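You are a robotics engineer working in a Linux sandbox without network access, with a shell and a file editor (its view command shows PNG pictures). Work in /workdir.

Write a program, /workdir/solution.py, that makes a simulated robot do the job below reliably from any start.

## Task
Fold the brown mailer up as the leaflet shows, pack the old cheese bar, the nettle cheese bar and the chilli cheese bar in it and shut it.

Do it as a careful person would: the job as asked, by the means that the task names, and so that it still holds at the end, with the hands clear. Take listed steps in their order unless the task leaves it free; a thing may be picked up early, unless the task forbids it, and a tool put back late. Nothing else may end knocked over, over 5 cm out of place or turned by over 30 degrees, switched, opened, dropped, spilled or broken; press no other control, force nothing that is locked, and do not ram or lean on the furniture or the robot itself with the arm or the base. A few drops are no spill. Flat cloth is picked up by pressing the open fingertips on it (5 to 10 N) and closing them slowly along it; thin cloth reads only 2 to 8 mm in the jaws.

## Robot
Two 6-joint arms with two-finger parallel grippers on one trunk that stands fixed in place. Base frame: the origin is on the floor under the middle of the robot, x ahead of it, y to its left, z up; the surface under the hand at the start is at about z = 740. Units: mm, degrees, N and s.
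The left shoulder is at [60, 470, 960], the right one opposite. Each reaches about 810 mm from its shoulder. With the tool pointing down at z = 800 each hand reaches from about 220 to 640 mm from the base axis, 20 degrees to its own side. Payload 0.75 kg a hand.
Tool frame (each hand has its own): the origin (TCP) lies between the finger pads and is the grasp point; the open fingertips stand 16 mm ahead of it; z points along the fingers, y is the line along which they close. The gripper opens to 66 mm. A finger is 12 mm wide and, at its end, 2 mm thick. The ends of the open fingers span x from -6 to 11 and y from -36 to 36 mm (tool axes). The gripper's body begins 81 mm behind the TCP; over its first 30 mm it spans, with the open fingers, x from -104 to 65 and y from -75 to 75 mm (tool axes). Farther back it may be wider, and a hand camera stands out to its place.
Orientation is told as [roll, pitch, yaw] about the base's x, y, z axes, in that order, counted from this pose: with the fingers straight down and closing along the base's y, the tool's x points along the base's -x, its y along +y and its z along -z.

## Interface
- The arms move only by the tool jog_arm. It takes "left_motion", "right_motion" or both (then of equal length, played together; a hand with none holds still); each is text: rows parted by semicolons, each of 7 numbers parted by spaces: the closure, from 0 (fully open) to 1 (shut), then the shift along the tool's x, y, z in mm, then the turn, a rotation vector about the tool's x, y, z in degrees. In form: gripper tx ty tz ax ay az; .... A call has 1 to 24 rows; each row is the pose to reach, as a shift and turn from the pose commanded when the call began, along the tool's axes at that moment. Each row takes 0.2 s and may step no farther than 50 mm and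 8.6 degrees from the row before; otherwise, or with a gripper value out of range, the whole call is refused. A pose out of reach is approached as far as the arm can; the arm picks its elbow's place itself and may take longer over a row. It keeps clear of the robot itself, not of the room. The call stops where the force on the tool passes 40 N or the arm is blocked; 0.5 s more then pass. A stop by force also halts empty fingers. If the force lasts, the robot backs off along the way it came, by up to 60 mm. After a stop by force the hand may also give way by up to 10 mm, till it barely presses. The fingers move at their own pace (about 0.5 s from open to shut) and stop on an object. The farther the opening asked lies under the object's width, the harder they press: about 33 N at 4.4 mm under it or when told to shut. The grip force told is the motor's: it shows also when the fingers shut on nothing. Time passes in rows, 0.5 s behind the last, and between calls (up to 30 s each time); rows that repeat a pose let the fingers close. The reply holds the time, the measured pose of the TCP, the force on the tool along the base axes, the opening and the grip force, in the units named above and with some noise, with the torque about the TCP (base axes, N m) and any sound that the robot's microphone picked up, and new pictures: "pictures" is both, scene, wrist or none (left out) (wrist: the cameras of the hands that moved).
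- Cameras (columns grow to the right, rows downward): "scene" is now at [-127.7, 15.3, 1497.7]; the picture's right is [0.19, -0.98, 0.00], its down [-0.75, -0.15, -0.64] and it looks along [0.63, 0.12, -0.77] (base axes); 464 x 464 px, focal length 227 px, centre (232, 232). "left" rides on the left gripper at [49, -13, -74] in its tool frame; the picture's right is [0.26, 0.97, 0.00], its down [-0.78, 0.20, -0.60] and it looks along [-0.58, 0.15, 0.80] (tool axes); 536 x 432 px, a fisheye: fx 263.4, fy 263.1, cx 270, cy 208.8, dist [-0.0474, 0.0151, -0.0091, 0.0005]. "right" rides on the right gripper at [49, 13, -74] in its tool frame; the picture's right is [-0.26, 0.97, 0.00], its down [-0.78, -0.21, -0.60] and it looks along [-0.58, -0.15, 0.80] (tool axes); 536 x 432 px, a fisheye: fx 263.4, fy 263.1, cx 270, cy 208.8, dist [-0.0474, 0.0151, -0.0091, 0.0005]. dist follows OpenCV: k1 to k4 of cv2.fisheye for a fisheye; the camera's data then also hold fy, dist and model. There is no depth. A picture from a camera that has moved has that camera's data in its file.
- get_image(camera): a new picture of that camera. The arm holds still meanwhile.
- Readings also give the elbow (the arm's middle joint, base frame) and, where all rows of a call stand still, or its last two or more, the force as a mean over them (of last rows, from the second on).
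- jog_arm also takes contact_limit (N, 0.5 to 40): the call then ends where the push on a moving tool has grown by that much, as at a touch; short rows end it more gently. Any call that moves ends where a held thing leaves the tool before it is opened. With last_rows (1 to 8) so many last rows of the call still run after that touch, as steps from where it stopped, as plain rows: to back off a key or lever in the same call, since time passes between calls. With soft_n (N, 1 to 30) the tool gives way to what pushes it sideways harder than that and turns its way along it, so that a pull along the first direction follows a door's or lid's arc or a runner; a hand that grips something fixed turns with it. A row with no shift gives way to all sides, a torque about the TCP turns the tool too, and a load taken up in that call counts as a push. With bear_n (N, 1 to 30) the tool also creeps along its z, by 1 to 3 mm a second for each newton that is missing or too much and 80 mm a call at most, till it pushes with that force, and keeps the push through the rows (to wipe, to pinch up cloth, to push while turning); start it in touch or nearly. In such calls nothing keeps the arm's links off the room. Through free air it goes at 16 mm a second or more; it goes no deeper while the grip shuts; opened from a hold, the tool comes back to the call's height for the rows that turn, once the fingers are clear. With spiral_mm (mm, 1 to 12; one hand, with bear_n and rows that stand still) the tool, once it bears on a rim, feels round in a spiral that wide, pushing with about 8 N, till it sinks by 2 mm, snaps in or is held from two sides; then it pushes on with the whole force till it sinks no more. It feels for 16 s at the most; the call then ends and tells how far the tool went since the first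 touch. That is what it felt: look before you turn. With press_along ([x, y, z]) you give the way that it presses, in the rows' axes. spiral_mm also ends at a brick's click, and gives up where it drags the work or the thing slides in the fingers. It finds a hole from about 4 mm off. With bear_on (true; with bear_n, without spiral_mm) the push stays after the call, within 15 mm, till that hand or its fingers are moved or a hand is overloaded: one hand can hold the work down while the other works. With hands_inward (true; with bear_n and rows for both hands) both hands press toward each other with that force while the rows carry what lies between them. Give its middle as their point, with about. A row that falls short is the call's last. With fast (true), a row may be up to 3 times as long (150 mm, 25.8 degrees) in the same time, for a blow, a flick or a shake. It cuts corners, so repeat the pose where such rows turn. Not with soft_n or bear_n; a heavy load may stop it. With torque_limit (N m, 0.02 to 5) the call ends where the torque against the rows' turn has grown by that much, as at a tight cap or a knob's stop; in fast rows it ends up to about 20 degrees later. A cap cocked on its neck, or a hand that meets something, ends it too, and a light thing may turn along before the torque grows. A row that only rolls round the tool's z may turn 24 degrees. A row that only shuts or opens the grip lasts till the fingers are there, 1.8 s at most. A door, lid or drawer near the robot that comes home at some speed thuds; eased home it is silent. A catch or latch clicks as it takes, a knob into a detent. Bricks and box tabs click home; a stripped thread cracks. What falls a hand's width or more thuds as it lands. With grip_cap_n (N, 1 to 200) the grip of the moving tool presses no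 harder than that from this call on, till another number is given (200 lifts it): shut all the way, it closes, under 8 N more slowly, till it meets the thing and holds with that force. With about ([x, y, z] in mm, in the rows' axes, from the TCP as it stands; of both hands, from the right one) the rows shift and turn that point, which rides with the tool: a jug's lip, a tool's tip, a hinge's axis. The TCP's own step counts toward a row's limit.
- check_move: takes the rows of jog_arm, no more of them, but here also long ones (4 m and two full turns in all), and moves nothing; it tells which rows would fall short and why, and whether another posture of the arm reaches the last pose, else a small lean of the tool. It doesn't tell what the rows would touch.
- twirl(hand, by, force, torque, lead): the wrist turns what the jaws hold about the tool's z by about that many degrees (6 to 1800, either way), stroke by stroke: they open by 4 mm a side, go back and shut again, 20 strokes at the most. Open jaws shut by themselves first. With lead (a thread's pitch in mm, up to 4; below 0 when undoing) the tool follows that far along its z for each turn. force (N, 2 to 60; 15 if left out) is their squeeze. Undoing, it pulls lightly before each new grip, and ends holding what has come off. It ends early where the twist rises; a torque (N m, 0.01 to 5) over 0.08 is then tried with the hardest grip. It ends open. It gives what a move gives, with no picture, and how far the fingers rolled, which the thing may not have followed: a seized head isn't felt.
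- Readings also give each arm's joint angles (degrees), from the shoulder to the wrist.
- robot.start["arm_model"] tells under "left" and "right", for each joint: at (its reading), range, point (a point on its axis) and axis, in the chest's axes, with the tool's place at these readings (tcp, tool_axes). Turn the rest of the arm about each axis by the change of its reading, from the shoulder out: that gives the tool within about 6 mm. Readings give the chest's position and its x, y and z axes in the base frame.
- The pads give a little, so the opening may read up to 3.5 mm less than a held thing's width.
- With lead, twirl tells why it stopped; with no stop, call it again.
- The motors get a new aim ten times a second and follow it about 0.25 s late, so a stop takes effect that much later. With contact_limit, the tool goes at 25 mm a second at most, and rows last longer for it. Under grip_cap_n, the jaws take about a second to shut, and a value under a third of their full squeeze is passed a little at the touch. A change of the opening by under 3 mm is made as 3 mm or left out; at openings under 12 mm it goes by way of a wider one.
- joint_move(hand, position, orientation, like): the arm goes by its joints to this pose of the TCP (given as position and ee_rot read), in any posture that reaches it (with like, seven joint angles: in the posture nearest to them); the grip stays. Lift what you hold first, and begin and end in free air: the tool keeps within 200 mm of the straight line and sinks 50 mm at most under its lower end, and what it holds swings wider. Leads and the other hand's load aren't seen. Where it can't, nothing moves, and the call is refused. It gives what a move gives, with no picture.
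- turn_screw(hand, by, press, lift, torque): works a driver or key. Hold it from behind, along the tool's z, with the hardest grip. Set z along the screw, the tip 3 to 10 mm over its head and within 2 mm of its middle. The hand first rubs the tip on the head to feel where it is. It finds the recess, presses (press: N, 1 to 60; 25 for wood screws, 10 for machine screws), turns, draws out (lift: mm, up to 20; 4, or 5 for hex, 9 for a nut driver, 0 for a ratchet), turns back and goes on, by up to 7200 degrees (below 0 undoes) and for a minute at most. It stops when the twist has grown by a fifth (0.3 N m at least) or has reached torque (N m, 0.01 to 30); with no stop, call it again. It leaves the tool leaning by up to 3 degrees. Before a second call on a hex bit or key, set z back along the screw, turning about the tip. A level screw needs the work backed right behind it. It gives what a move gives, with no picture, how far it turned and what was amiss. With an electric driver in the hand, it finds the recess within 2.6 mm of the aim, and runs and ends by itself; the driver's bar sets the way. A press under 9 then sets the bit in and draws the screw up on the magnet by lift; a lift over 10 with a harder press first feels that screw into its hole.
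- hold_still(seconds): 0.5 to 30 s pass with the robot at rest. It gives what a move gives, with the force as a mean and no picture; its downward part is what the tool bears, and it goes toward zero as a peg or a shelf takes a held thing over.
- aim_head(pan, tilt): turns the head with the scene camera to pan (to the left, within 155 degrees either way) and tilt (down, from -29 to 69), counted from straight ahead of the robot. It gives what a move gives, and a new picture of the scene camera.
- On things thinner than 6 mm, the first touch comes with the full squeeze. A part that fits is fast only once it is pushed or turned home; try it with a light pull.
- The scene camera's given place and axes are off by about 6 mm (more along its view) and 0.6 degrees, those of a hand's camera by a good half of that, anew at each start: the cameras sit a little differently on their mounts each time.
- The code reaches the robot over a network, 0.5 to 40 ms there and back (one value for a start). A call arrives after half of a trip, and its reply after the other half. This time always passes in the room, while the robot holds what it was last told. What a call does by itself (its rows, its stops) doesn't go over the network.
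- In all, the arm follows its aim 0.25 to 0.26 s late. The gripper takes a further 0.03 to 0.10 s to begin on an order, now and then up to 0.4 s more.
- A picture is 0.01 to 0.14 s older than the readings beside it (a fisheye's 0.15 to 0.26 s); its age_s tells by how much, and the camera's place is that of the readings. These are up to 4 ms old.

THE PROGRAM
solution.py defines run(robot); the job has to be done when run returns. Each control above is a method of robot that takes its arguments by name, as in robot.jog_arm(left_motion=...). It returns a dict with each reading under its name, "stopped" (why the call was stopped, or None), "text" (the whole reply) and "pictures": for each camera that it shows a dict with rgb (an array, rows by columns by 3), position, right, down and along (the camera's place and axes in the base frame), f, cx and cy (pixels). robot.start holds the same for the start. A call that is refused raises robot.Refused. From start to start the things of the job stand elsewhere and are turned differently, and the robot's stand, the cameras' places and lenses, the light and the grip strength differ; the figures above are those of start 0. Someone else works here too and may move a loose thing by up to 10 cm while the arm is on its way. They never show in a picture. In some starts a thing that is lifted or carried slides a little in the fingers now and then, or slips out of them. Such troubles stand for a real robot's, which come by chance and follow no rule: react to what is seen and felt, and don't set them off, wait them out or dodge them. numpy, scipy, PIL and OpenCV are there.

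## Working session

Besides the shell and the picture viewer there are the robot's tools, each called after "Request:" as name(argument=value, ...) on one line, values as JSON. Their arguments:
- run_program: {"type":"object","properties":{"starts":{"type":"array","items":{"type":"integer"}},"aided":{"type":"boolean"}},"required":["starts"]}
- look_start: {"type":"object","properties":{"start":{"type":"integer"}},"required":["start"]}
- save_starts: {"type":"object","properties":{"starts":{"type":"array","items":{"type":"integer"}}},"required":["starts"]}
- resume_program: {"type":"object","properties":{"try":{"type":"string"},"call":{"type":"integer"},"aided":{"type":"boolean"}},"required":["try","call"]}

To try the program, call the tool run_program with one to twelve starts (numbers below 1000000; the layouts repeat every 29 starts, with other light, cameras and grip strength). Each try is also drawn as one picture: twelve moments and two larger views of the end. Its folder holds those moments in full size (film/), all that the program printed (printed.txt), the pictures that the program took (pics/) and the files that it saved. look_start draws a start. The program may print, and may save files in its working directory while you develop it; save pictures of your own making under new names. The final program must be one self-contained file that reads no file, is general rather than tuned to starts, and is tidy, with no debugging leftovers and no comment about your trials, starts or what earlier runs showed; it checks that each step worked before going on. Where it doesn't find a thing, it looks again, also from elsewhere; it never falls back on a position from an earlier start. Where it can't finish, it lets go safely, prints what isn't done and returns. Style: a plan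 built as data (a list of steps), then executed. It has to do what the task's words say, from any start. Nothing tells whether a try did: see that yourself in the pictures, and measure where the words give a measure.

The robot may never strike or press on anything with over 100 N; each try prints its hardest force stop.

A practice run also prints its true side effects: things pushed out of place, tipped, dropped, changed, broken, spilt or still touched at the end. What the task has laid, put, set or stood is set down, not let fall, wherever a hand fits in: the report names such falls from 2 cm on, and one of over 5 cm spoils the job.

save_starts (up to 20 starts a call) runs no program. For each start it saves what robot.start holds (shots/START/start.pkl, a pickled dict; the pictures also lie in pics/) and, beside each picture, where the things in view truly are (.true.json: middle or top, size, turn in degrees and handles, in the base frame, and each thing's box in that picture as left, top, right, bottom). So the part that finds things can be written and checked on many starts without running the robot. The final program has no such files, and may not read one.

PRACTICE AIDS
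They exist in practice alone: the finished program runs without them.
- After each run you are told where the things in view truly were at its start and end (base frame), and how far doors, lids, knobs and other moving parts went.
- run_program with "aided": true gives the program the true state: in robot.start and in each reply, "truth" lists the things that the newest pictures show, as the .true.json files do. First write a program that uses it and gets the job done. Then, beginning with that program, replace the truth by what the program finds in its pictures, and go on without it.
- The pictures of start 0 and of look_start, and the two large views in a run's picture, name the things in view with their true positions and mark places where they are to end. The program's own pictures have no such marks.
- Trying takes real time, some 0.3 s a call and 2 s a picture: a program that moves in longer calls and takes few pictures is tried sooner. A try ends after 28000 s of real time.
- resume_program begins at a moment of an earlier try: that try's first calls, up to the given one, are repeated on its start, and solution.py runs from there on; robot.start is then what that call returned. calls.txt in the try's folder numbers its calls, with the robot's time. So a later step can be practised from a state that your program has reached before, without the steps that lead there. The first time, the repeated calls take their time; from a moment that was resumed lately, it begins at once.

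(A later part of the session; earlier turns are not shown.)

Request:
resume_program(try="runs/063_start19", call=287, aided=true)

```text
start 19: the program ran to its end; ended at 744 s after 30 calls; force stops 0; side effects: none; picture: runs/064_start19/film.png
truly, at the start (base frame, mm): brown mailer middle [370.0, 39.0, 741.0], turned -95.0 degrees; old cheese bar middle [411.0, 369.0, 749.0], turned -141.0 degrees; brown mailer inside top [374.0, 39.0, 743.0], turned -95.0 degrees; nettle cheese bar middle [654.0, 180.0, 749.0], turned -92.0 degrees; chilli cheese bar middle [436.0, -393.0, 749.0], turned 121.0 degrees; brown mailer left inner wall middle [387.0, 236.0, 741.0], turned to 0.0 degrees (shut 90.0, open 0.0); brown mailer left wall top middle [384.0, 204.0, 741.0], turned to 0.0 degrees (shut 90.0, open 0.0); brown mailer left outer wall middle [382.0, 172.0, 741.0], turned to -0.0 degrees (shut 90.0, open 0.0); brown mailer left back ear middle [468.0, 157.0, 741.0], turned to 0.0 degrees (shut 90.0, open 0.0); brown mailer left front ear middle [294.0, 172.0, 741.0], turned to -0.0 degrees (shut 90.0, open 0.0); brown mailer right wall top middle [356.0, -126.0, 741.0], turned to 0.0 degrees (shut 90.0, open 0.0); brown mailer right inner wall middle [353.0, -158.0, 741.0], turned to 0.0 degrees (shut 90.0, open 0.0); brown mailer right outer wall middle [359.0, -93.0, 741.0], turned to -0.0 degrees (shut 90.0, open 0.0); brown mailer right front ear middle [272.0, -79.0, 741.0], turned to -0.0 degrees (shut 90.0, open 0.0); brown mailer left lid wing middle [556.0, 137.0, 741.0], turned to 0.0 degrees (shut 90.0, open 0.0); brown mailer right back ear middle [446.0, -94.0, 741.0], turned to 0.0 degrees (shut 90.0, open 0.0)
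truly, at the end (base frame, mm): brown mailer middle [370.0, 27.0, 741.0], turned -88.0 degrees; nettle cheese bar middle [378.0, 85.0, 752.0], turned -1.0 degrees; brown mailer left lid wing middle [364.0, 118.0, 816.0], turned to 92.9 degrees (shut 90.0, open 0.0); brown mailer left wall top middle [366.0, 127.0, 801.0], turned to 87.2 degrees (shut 90.0, open 0.0); brown mailer left outer wall middle [366.0, 130.0, 771.0], turned to 89.5 degrees (shut 90.0, open 0.0); brown mailer left inner wall middle [367.0, 123.0, 772.0], turned to 92.1 degrees (shut 90.0, open 0.0); brown mailer tuck flap middle [308.0, 25.0, 858.0], turned to 51.8 degrees (shut 90.0, open 0.0); brown mailer right wall top middle [373.0, -73.0, 801.0], turned to 86.0 degrees (shut 90.0, open 0.0); brown mailer right lid wing middle [370.0, -65.0, 816.0], turned to 91.1 degrees (shut 90.0, open 0.0); brown mailer lid middle [380.0, 27.0, 833.0], turned to 54.1 degrees (shut 90.0, open 0.0); brown mailer right outer wall middle [373.0, -77.0, 771.0], turned to 89.5 degrees (shut 90.0, open 0.0); brown mailer front wall middle [311.0, 25.0, 771.0], turned to 90.9 degrees (shut 90.0, open 0.0); brown mailer back wall middle [428.0, 29.0, 771.0], turned to 91.2 degrees (shut 90.0, open 0.0)
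truly, parts that move: brown mailer left inner wall turns from 90 (shut) to 0 (open) degrees: 0 at the start, 0 to 92.1 on the way, 92.1 at the end; brown mailer left wall top turns from 90 (shut) to 0 (open) degrees: 0 at the start, 0 to 88.5 on the way, 87.2 at the end; brown mailer left outer wall turns from 90 (shut) to 0 (open) degrees: -0 at the start, -0 to 89.7 on the way, 89.5 at the end; brown mailer left back ear turns from 90 (shut) to 0 (open) degrees: 0 at the start, 0 to 89.6 on the way, 89.5 at the end; brown mailer left front ear turns from 90 (shut) to 0 (open) degrees: -0 at the start, -0 to 89.5 on the way, 89.5 at the end; brown mailer right wall top turns from 90 (shut) to 0 (open) degrees: 0 at the start, 0 to 87.3 on the way, 86 at the end; brown mailer right inner wall turns from 90 (shut) to 0 (open) degrees: 0 at the start, 0 to 93.3 on the way, 93.3 at the end; brown mailer right outer wall turns from 90 (shut) to 0 (open) degrees: -0 at the start, -0 to 90.4 on the way, 89.5 at the end
709 l 24,18,181 e5,1,-1 F12,-5,-1 op53 Lbe=90 Lfe=90 Li=92 Lo=90 Lt=87 Lw=93 M382,22 y-2 z741 t0 Rt=86 Rw=91 b=91 l=9 t=60
710 l 18,18,168 e7,1,3 F9,-5,3 op44 f=89 l=18
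710 l 11,18,154 e9,4,5 F9,-2,3 op36 M374,24 y0 z741 t0 l=20
712 l -9,18,141 e9,4,4 F8,-5,0 op35 l=34
713 l -27,18,120 e7,2,3 F7,-5,-2 op35 l=52
715 l -38,18,101 e6,2,4 F2,-2,4 op35 l=65
716 l -43,18,83 e6,1,4 F1,0,5 op35 l=76
717 l -46,18,65 e6,0,8 F0,1,8 op35 l=86 t=50
719 l -22,18,87 e-3,0,-2 F-6,4,3 op56 M369,27 y2 z741 t0 f=91 l=72 t=54
720 l -30,18,65 e0,2,0 F-6,7,9 op56 l=86 t=51
721 l -30,18,64 e1,2,1 F-3,7,24 op55 t=44
733 off -30,168,149 e-1,-1,1 F4,-3,-2 op56 Ri=93 Ro=90 l=54 t=52
744 later -30,168,149 e-3,0,1 F3,-2,-2 op56
M370,27 y2 z741 t0 Lbe=90 Lfe=90 Li=92 Lo=90 Lt=87 Lw=93 Ri=93 Ro=90 Rt=86 l=54 t=52
```

```bash
cd /workdir; ls; wc -l src/*.py; cat b.sh
```

```text
arm0.py
b.sh
build.sh
caldata.py
clr.py
dry.py
e1.py
kin.py
mont.py
pics
runs
shots
showlog.py
solution.py
src
start0
t1.py
t_cal.py
t_cal2.py
t_cal3.py
t_fing.py
t_k.py
t_k2.py
t_k3.py
t_lay.py
t_outline.py
t_tips.py
t_track.py
tmp
vfit.py
vis.py
  130 src/a_geom.py
  302 src/b_motion.py
  109 src/c_model.py
   58 src/dev.py
  221 src/e_fold.py
   65 src/f_pack.py
   92 src/g_close.py
    8 src/x1.py
   10 src/x2.py
  995 total
#!/bin/bash
# b.sh exp.py -> solution.py
cd /workdir/src; cat a_geom.py b_motion.py c_model.py $(ls d_*.py e_*.py f_*.py g_*.py h_*.py 2>/dev/null) dev.py "$@" > ../solution.py
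```

```bash
cd /workdir; cat src/a_geom.py src/b_motion.py
```

```text
"""Fold a flat mailer blank into a box, pack three cheese bars in it and shut it.

Units are mm, degrees, N and s.  The mailer's frame has its origin on the table under the middle of
the floor panel, X toward the lid and Y to the left.  Steps are written for the left hand ("near")
working on the left side with the right hand ("far") helping, and are mirrored for the other side.
"""
import itertools
import re
from dataclasses import dataclass, field

import cv2
import numpy as np
from scipy.ndimage import map_coordinates
from scipy.optimize import least_squares
from scipy.spatial.transform import Rotation


class Trouble(Exception):
    """A step did not go as it should."""


# ---------------------------------------------------------------- geometry

def vec(*values):
    return np.array(values, float)


def unit(v):
    return np.asarray(v, float) / np.linalg.norm(v)


def cos(angle):
    return np.cos(np.radians(angle))


def sin(angle):
    return np.sin(np.radians(angle))


def wrap(angle, period=360):
    return (angle + period / 2) % period - period / 2


def rot(x, y, z):
    """The matrix of a rotation vector."""
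    return cv2.Rodrigues(np.radians(vec(x, y, z)))[0]


def rotvec(matrix):
    return Rotation.from_matrix(matrix).as_rotvec(degrees=True)


def halfway(a, b):
    """The pose midway between two poses."""
    return (a[0] + b[0]) / 2, a[1] @ rot(*rotvec(a[1].T @ b[1]) / 2)


def aimed(z, x):
    """Tool axes with the fingers along z and the tool's x as near to x as it can be."""
    z = unit(z)
    x = unit(x - z * np.dot(x, z))
    return np.column_stack([x, np.cross(z, x), z])


DOWN = np.diag([-1.0, 1.0, -1.0])


def leaning(toward, by, yaw=0):
    """Tool axes: pointing down and yawed, then with the wrist leant toward an azimuth."""
    return rot(-by * sin(toward), by * cos(toward), 0) @ rot(0, 0, yaw) @ DOWN


# ---------------------------------------------------------------- arm kinematics

SHOULDER = {1: vec(60, 470, 960), -1: vec(60, -470, 960)}
UPPER_ARM, FOREARM, HAND, ELBOW_BEND = 305.85, 300.0, 199.7, 11.227
JOINT_LOW = vec(-175, -104, -1, 2, -175, -105, -175)
JOINT_HIGH = vec(175, 70, 1, 178, 175, 126, 175)
JOINT_STIFFNESS = vec(70, 255, np.inf, 235, 85, 88, 12)     # N m per radian
JOINT_PLAY = vec(0.14, 0.63, 0, 0.45, 0.3, 0.3, 0.2)        # how far friction holds a joint back


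def chain(side, q):
    """The TCP, the tool's axes, and each joint's axis and a point on it."""
    turret = rot(0, 0, -side * q[0])
    elbow = SHOULDER[side] + UPPER_ARM * (turret @ rot(0, q[1] + ELBOW_BEND, 0))[:, 2]
    forearm = turret @ rot(0, q[1] + q[3], 0)
    wrist = elbow + FOREARM * forearm[:, 2]
    rolled = forearm @ rot(0, 0, -side * q[4])
    tool = rolled @ rot(0, q[5], 0) @ rot(0, 0, -side * q[6])
    axes = np.array([-side * turret[:, 2], turret[:, 1], np.zeros(3), turret[:, 1],
                     -side * forearm[:, 2], rolled[:, 1], -side * tool[:, 2]])
    points = np.array([SHOULDER[side]] * 3 + [elbow] + [wrist] * 3)
    return wrist + HAND * tool[:, 2], tool, axes, points


def postures(side, tcp, tool):
    """Both sets of joint angles for a pose (wrist bent either way); none if it is out of reach."""
    span = tcp - HAND * tool[:, 2] - SHOULDER[side]
    length = np.linalg.norm(span)
    if length > UPPER_ARM + FOREARM - 0.5:
        return []
    turret = np.degrees(np.arctan2(span[1], span[0]))
    elbow = np.degrees(np.arccos((length ** 2 - UPPER_ARM ** 2 - FOREARM ** 2) / (2 * UPPER_ARM * FOREARM)))
    lift = np.degrees(np.arctan2(np.hypot(*span[:2]), span[2])
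                      - np.arccos((UPPER_ARM ** 2 + length ** 2 - FOREARM ** 2) / (2 * UPPER_ARM * length)))
    forearm = rot(0, 0, turret) @ rot(0, lift + elbow, 0)
    a, b, c = Rotation.from_matrix(forearm.T @ tool).as_euler('ZYZ', degrees=True)
    arm = [-side * turret, lift - ELBOW_BEND, 0, elbow + ELBOW_BEND]
    return [vec(*arm, -side * a, b, -side * c), vec(*arm, wrap(180 - side * a), -b, wrap(180 - side * c))]


def nearest(options, q):
    return min(options, key=lambda option: np.abs(wrap(option - q)).sum())


def room(q):
    """How far the joints stay from their limits."""
    return np.delete(np.minimum(q - JOINT_LOW, JOINT_HIGH - q), 2).min()


def deflection(side, q, tip, push):
    """How far the joints give under the arm's weight and while the fingertip pushes with a force."""
    tcp, tool, axes, points = chain(side, q)
    drop = np.cross(axes, tcp - points)[:, 2] / 1000
    weight = vec(0, 0.15, 0, 0.35, 0, 0, 0) - vec(0, 1.9, 0, 0, 3.5, 1.3, 0) * drop
    torque = np.cross(axes, tcp + tool @ tip - points) @ push / 1000
    return weight - np.degrees(torque / JOINT_STIFFNESS)


# ---------------------------------------------------------------- moving the hands

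TABLE = 740.0
OPEN = 66.0
ROW_TIME = 0.2
LEG = 45.0                  # a longer move by the joints may stray from the straight way
ASIDE = (12, -22, 0, 135)   # shoulder and elbow angles at which the wrist has room to turn over


def fingertip(finger, gap):
    """The end of the finger on the tool's +y or -y side (0: between them), in tool axes."""
    return vec(4.5, finger * gap / 2, 16)


BODY = np.array([((-25, -75, -100), (25, 75, -81)), ((-45, -35, -140), (35, 35, -81)), ((-28, -28, -230), (28, 28, -140)),
                 ((-110, -21, -135), (-45, 21, -92)), ((25, -28, -105), (65, 28, -70))], float)
FINGER = np.array([((-4, 0, 3), (12, 8, 16)), ((-11, 0, -14), (15, 16, 3)), ((-23, 0, -81), (22, 27, -14))], float)
LOAD = np.array([((-45, -23, -14), (55, 23, 38))], float)


def clearance(tcp, tool, gap, points, loaded=False):
    """How far a hand stays from some points, and its body from the table."""
    finger = FINGER + (0, gap / 2, 0)
    twin = np.sort(finger * (1, -1, 1), axis=1)
    boxes = np.concatenate([BODY, finger, twin] + [LOAD] * loaded)
    local = (points - tcp) @ tool
    local = local[np.abs(local - (0, 0, -90)).max(1) < 190, None]
    apart = np.linalg.norm(np.maximum(np.maximum(boxes[:, 0] - local, local - boxes[:, 1]), 0), axis=2).min(initial=50)
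    return min(apart, tcp[2] - TABLE + (BODY * tool[2]).min(1).sum(1).min())


def outline_points(tcp, tool):
    """Points on a hand, for the other one to keep away from."""
    grid = np.stack(np.meshgrid(*[np.linspace(0, 1, 4)] * 3), -1).reshape(-1, 3)
    boxes = np.concatenate([BODY, [((-15, -50, -81), (15, 50, 16))]])
    return tcp + (boxes[:, None, 0] + grid * (boxes[:, None, 1] - boxes[:, None, 0])).reshape(-1, 3) @ tool.T


@dataclass
class Way:
    """A way point of one fingertip.  What is left out stays as it is."""
    at: object = None       # where the fingertip goes
    by: object = None       # or how far it shifts
    turn: object = None     # the tool's axes
    finger: object = None   # which fingertip is meant
    gap: object = None      # the opening of the fingers
    grip: object = None     # the opening asked for, where a held thing keeps them from it
    push: object = None     # the force that the fingertip is to exert
    place: object = None    # the frame's place, where the mailer is being slid along
    speed: float = 80.0
    time: float = ROW_TIME


@dataclass
class Aim:
    """What a hand is trying to do, in base axes."""
    tcp: np.ndarray
    tool: np.ndarray
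    finger: int = 0
    gap: float = OPEN
    grip: float = OPEN
    push: np.ndarray = field(default_factory=lambda: np.zeros(3))

    @property
    def tip(self):
        return self.tcp + self.tool @ fingertip(self.finger, self.gap)


class Hand:
    """One arm, with what is known of its errors."""

    def __init__(self, name, reply):
        self.name = name
        self.side = 1 if name == 'left' else -1
        self.errors = np.zeros(17)
        self.loaded = False
        self.settle(reply)

    def true_pose(self, q, errors=None):
        """Where the tool really is at these joint readings."""
        e = self.errors if errors is None else errors
        tcp, tool = chain(self.side, q + np.insert(e[6:12], 2, 0))[:2]
        base, shoulder = rot(*e[3:6]), SHOULDER[self.side]
        return shoulder + e[:3] + base @ (tcp + tool @ e[12:15] - shoulder), base @ tool @ rot(*e[15:17], 0)

    def readings_for(self, tcp, tool):
        """The joint readings at which the tool really has this pose."""
        e = self.errors
        base, shoulder = rot(*e[3:6]), SHOULDER[self.side]
        tool = base.T @ tool @ rot(*e[15:17], 0).T
        tcp = shoulder + base.T @ (tcp - e[:3] - shoulder) - tool @ e[12:15]
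        return [wrap(q - np.insert(e[6:12], 2, 0)) for q in postures(self.side, tcp, tool)]

    def joints(self, reply):
        """The joint readings of a reply, made exact with the finer reading of the pose."""
        rough = vec(*reply[self.name + '_joint angles'])
        tool = Rotation.from_euler('xyz', reply[self.name + '_ee_rot'], degrees=True).as_matrix() @ DOWN
        exact = nearest(postures(self.side, vec(*reply[self.name + '_position']), tool) or [rough], rough)
        return exact if np.abs(exact - rough).max() < 1 else rough

    def settle(self, reply):
        """Take the measured pose as the commanded one, as the robot does after a stop."""
        self.q = self.joints(reply)
        self.slack = np.zeros(7)
        self.command = chain(self.side, self.q)[:2]
        gap = float(np.clip(reply[self.name + '_opening'], 0, OPEN))
        self.aim = Aim(*self.true_pose(self.q), gap=gap, grip=gap)

    def follow(self, aim):
        """The pose to command next so that the soft arm ends up where it is aimed."""
        options = self.readings_for(aim.tcp, aim.tool)
        if not options:
            raise Trouble(f'the {self.name} hand cannot reach')
        q = nearest(options, self.q)
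        if room(q) < 0 or np.abs(q - self.q).max() > 120:
            raise Trouble(f'the {self.name} arm would meet a joint limit')
        self.slack = np.clip(self.slack + (q - self.q) / 0.1, -1, 1)
        self.q, self.aim = q, aim
        give = deflection(self.side, q, fingertip(aim.finger, aim.gap), aim.push)
        return chain(self.side, q - give + JOINT_PLAY * self.slack)[:2]

    def spell(self, rows):
        """The text of a motion through these openings and poses, the last of which is then the commanded one."""
        tcp, tool = self.command
        self.command = rows[-1][1:]
        numbers = [(1 - grip / OPEN, *tool.T @ (p - tcp), *rotvec(tool.T @ r)) for grip, p, r in rows]
        return ';'.join(' '.join(f'{x:.3f}' for x in row) for row in numbers)


class Rig:
    """Both hands, moved in a frame on the table that may be mirrored."""

    def __init__(self, robot, scene):
        self.robot, self.scene = robot, scene
        self.reply = robot.start
        self.hands = {1: Hand('left', self.reply), -1: Hand('right', self.reply)}
        self.sounds = []
        self.use((0, 0, 0), 1)

    def use(self, place, side):
        """Work in the frame at (x, y, yaw), with the hand of that side as the near one."""
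        self.side = side
        self.mirror = np.diag([1.0, side, 1.0])
        self.origin, self.axes = self.frame(place)
        self.near, self.far = self.hands[side], self.hands[-side]

    def frame(self, place):
        return vec(place[0], place[1], TABLE), rot(0, 0, place[2]) @ self.mirror

    def target(self, aim, way):
        """The aim that a way point sets, coming from the given one."""
        origin, axes = (self.origin, self.axes) if way.place is None else self.frame(way.place)
        finger = aim.finger if way.finger is None else way.finger * self.side
        tool = aim.tool if way.turn is None else axes @ way.turn @ self.mirror
        gap = aim.gap if way.gap is None else way.gap
        grip = way.grip if way.grip is not None else aim.grip if way.gap is None else gap
        push = aim.push if way.push is None else axes @ way.push
        tip = aim.tcp + aim.tool @ fingertip(finger, aim.gap) if way.at is None else origin + axes @ way.at
        if way.by is not None:
            tip = tip + axes @ way.by
        return Aim(tip - tool @ fingertip(finger, gap), tool, finger, gap, grip, push)

    def path(self, aim, ways):
        """The aims, one a row, that lead through the way points."""
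        aims = []
        for way in ways:
            end = self.target(aim, way)
            start = aim.tcp + aim.tool @ fingertip(end.finger, aim.gap)
            turn = rotvec(aim.tool.T @ end.tool)
            time = max(way.time, np.linalg.norm(turn) / 33,
                       np.linalg.norm(end.tip - start) / way.speed + np.linalg.norm(end.push - aim.push) / 60)
            for t in np.linspace(0, 1, int(np.ceil(time / ROW_TIME - 1e-6)) + 1)[1:]:
                tool = aim.tool @ rot(*turn * t)
                gap = aim.gap + t * (end.gap - aim.gap)
                tcp = start + t * (end.tip - start) - tool @ fingertip(end.finger, gap)
                aims.append(Aim(tcp, tool, end.finger, gap, aim.grip + t * (end.grip - aim.grip),
                                aim.push + t * (end.push - aim.push)))
            aim = end
        return aims

    def hear(self, reply):
        self.reply = reply
        if reply.get('heard'):
            self.sounds.append(str(reply['heard']))
        return reply

    def move(self, near=(), far=(), carrying=False, **options):
        """Take the hands through their way points at the same time."""
        paths = {hand: self.path(hand.aim, ways) for hand, ways in ((self.near, near), (self.far, far)) if ways}
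        count = max(map(len, paths.values()))
        rows = {hand: [(aim.grip, *hand.follow(aim)) for aim in aims + aims[-1:] * (count - len(aims))]
                for hand, aims in paths.items()}
        first = 0
        while first < count:
            motions = {hand.name + '_motion': hand.spell(rows[hand][first:first + 24]) for hand in rows}
            stop = self.hear(self.robot.jog_arm(**motions, **options))['stopped']
            if not stop:
                first += 24
            elif 'left the tool' in stop and not carrying:      # a flap has slid along the fingers
                first += int(re.search(r'row (\d+)', stop)[1])
                for hand in rows:
                    hand.command = chain(hand.side, hand.joints(self.reply))[:2]
                    rows[hand][first:first] = [(rows[hand][first - 1][0], *halfway(hand.command, rows[hand][first - 1][1:])),
                                               rows[hand][first - 1]]
                count += 2
            else:
                for hand in rows:
                    hand.settle(self.reply)
                raise Trouble(stop)

    def jump(self, hand, way, then=()):
        """Go through free air by the joints, in the posture that best suits the way points to come."""
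        aim = self.target(hand.aim, way)
        aim.gap, aim.grip, aim.push = hand.aim.gap, hand.aim.grip, np.zeros(3)
        q = self.posture(hand, [aim] + self.path(aim, then))
        if q is None:
            raise Trouble(f'the {hand.name} hand cannot reach')
        for stop in self.route(hand, q):
            for leg in np.linspace(hand.q, stop, 2 + int(np.abs(stop - hand.q).max() / LEG))[1:]:
                self.swing(hand, leg)
        hand.aim = aim

    def obstacles(self, hand):
        other = self.hands[-hand.side].aim
        return np.concatenate([self.scene.points(), outline_points(other.tcp, other.tool)])

    def route(self, hand, goal):
        """Joint readings to pass through so that the hand reaches the goal without touching anything."""
        points = self.obstacles(hand)

        def free(q):
            return clearance(*hand.true_pose(q), hand.aim.gap, points, hand.loaded)

        def shifted(q, *shift):
            tcp, tool = hand.true_pose(q)
            options = hand.readings_for(tcp + shift, tool)
            moved = nearest(options, q) if options else q
            return moved if room(moved) > 2 else q

        def least(stops):
            legs = zip([hand.q] + stops, stops)
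            return min(free(q) for a, b in legs for q in np.linspace(a, b, 3 + int(np.abs(b - a).max() / 4))[1:-1])

        turning_over = goal[5] * hand.q[5] < 0 and np.abs(goal - hand.q).max() > 20
        aside = vec(*ASIDE, (goal[4] + hand.q[4]) / 2, np.sign(goal[5]) * 8 if turning_over else goal[5], (goal[6] + hand.q[6]) / 2)
        shifts = [None] + [(x, hand.side * y, z) for x, y, z in ((0, 0, 60), (-20, 90, 40), (-30, 40, 150), (-60, 170, 120))]
        choices = sorted(itertools.product(range(len(shifts)), range(len(shifts)), (1,) if turning_over else (0, 1)),
                         key=lambda choice: choice[0] + choice[1] + 3 * choice[2])
        wanted, best = min(20, free(hand.q), free(goal)) - 2, (-np.inf, None)
        for first, last, detour in choices:
            stops = [shifted(hand.q, *shifts[first])] if first else []
            stops += [aside] * detour + ([shifted(goal, *shifts[last])] if last else []) + [goal]
            best = max(best, (least(stops), stops), key=lambda rated: rated[0])
            if best[0] >= wanted:
                break
        return best[1]

    def swing(self, hand, q, splits=3):
        """Go straight to these joint readings, in shorter legs if the robot asks for that."""
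        goal = q - deflection(hand.side, q, np.zeros(3), np.zeros(3))
        tcp, tool = chain(hand.side, goal)[:2]
        angles = Rotation.from_matrix(tool @ DOWN).as_euler('xyz', degrees=True)
        try:
            self.hear(self.robot.joint_move(hand=hand.name, position=tcp.tolist(), orientation=angles.tolist(),
                                            like=goal.tolist()))
        except self.robot.Refused as refusal:
            if not splits:
                raise Trouble(f'the {hand.name} arm found no way: {refusal}')
            self.swing(hand, (hand.q + q) / 2, splits - 1)
            return self.swing(hand, q, splits - 1)
        if self.reply['stopped']:
            hand.settle(self.reply)
            raise Trouble(self.reply['stopped'])
        hand.q, hand.command, hand.slack = q, (tcp, tool), np.zeros(7)
        hand.aim = Aim(*hand.true_pose(q), gap=hand.aim.gap, grip=hand.aim.grip)

    @staticmethod
    def posture(hand, aims):
        """Joint readings for the first aim from which all of them can be followed, or None."""
        options = [hand.readings_for(aim.tcp, aim.tool) for aim in aims]
        if not all(options):
            return None
        for start in options[0]:
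            track = [start]
            for choice in options[1:]:
                track.append(track[-1] + wrap(nearest(choice, track[-1]) - track[-1]))
            if min(map(room, track)) > 3:
                return start
        return None

    def wait(self, seconds):
        self.hear(self.robot.hold_still(seconds=seconds))

    def opening(self, hand):
        return self.reply[hand.name + '_opening']

    def tip(self, hand):
        """Where the fingertip that is being moved has got to."""
        tcp, tool = hand.true_pose(hand.joints(self.reply))
        return self.axes.T @ (tcp + tool @ fingertip(hand.aim.finger, self.opening(hand)) - self.origin)
```

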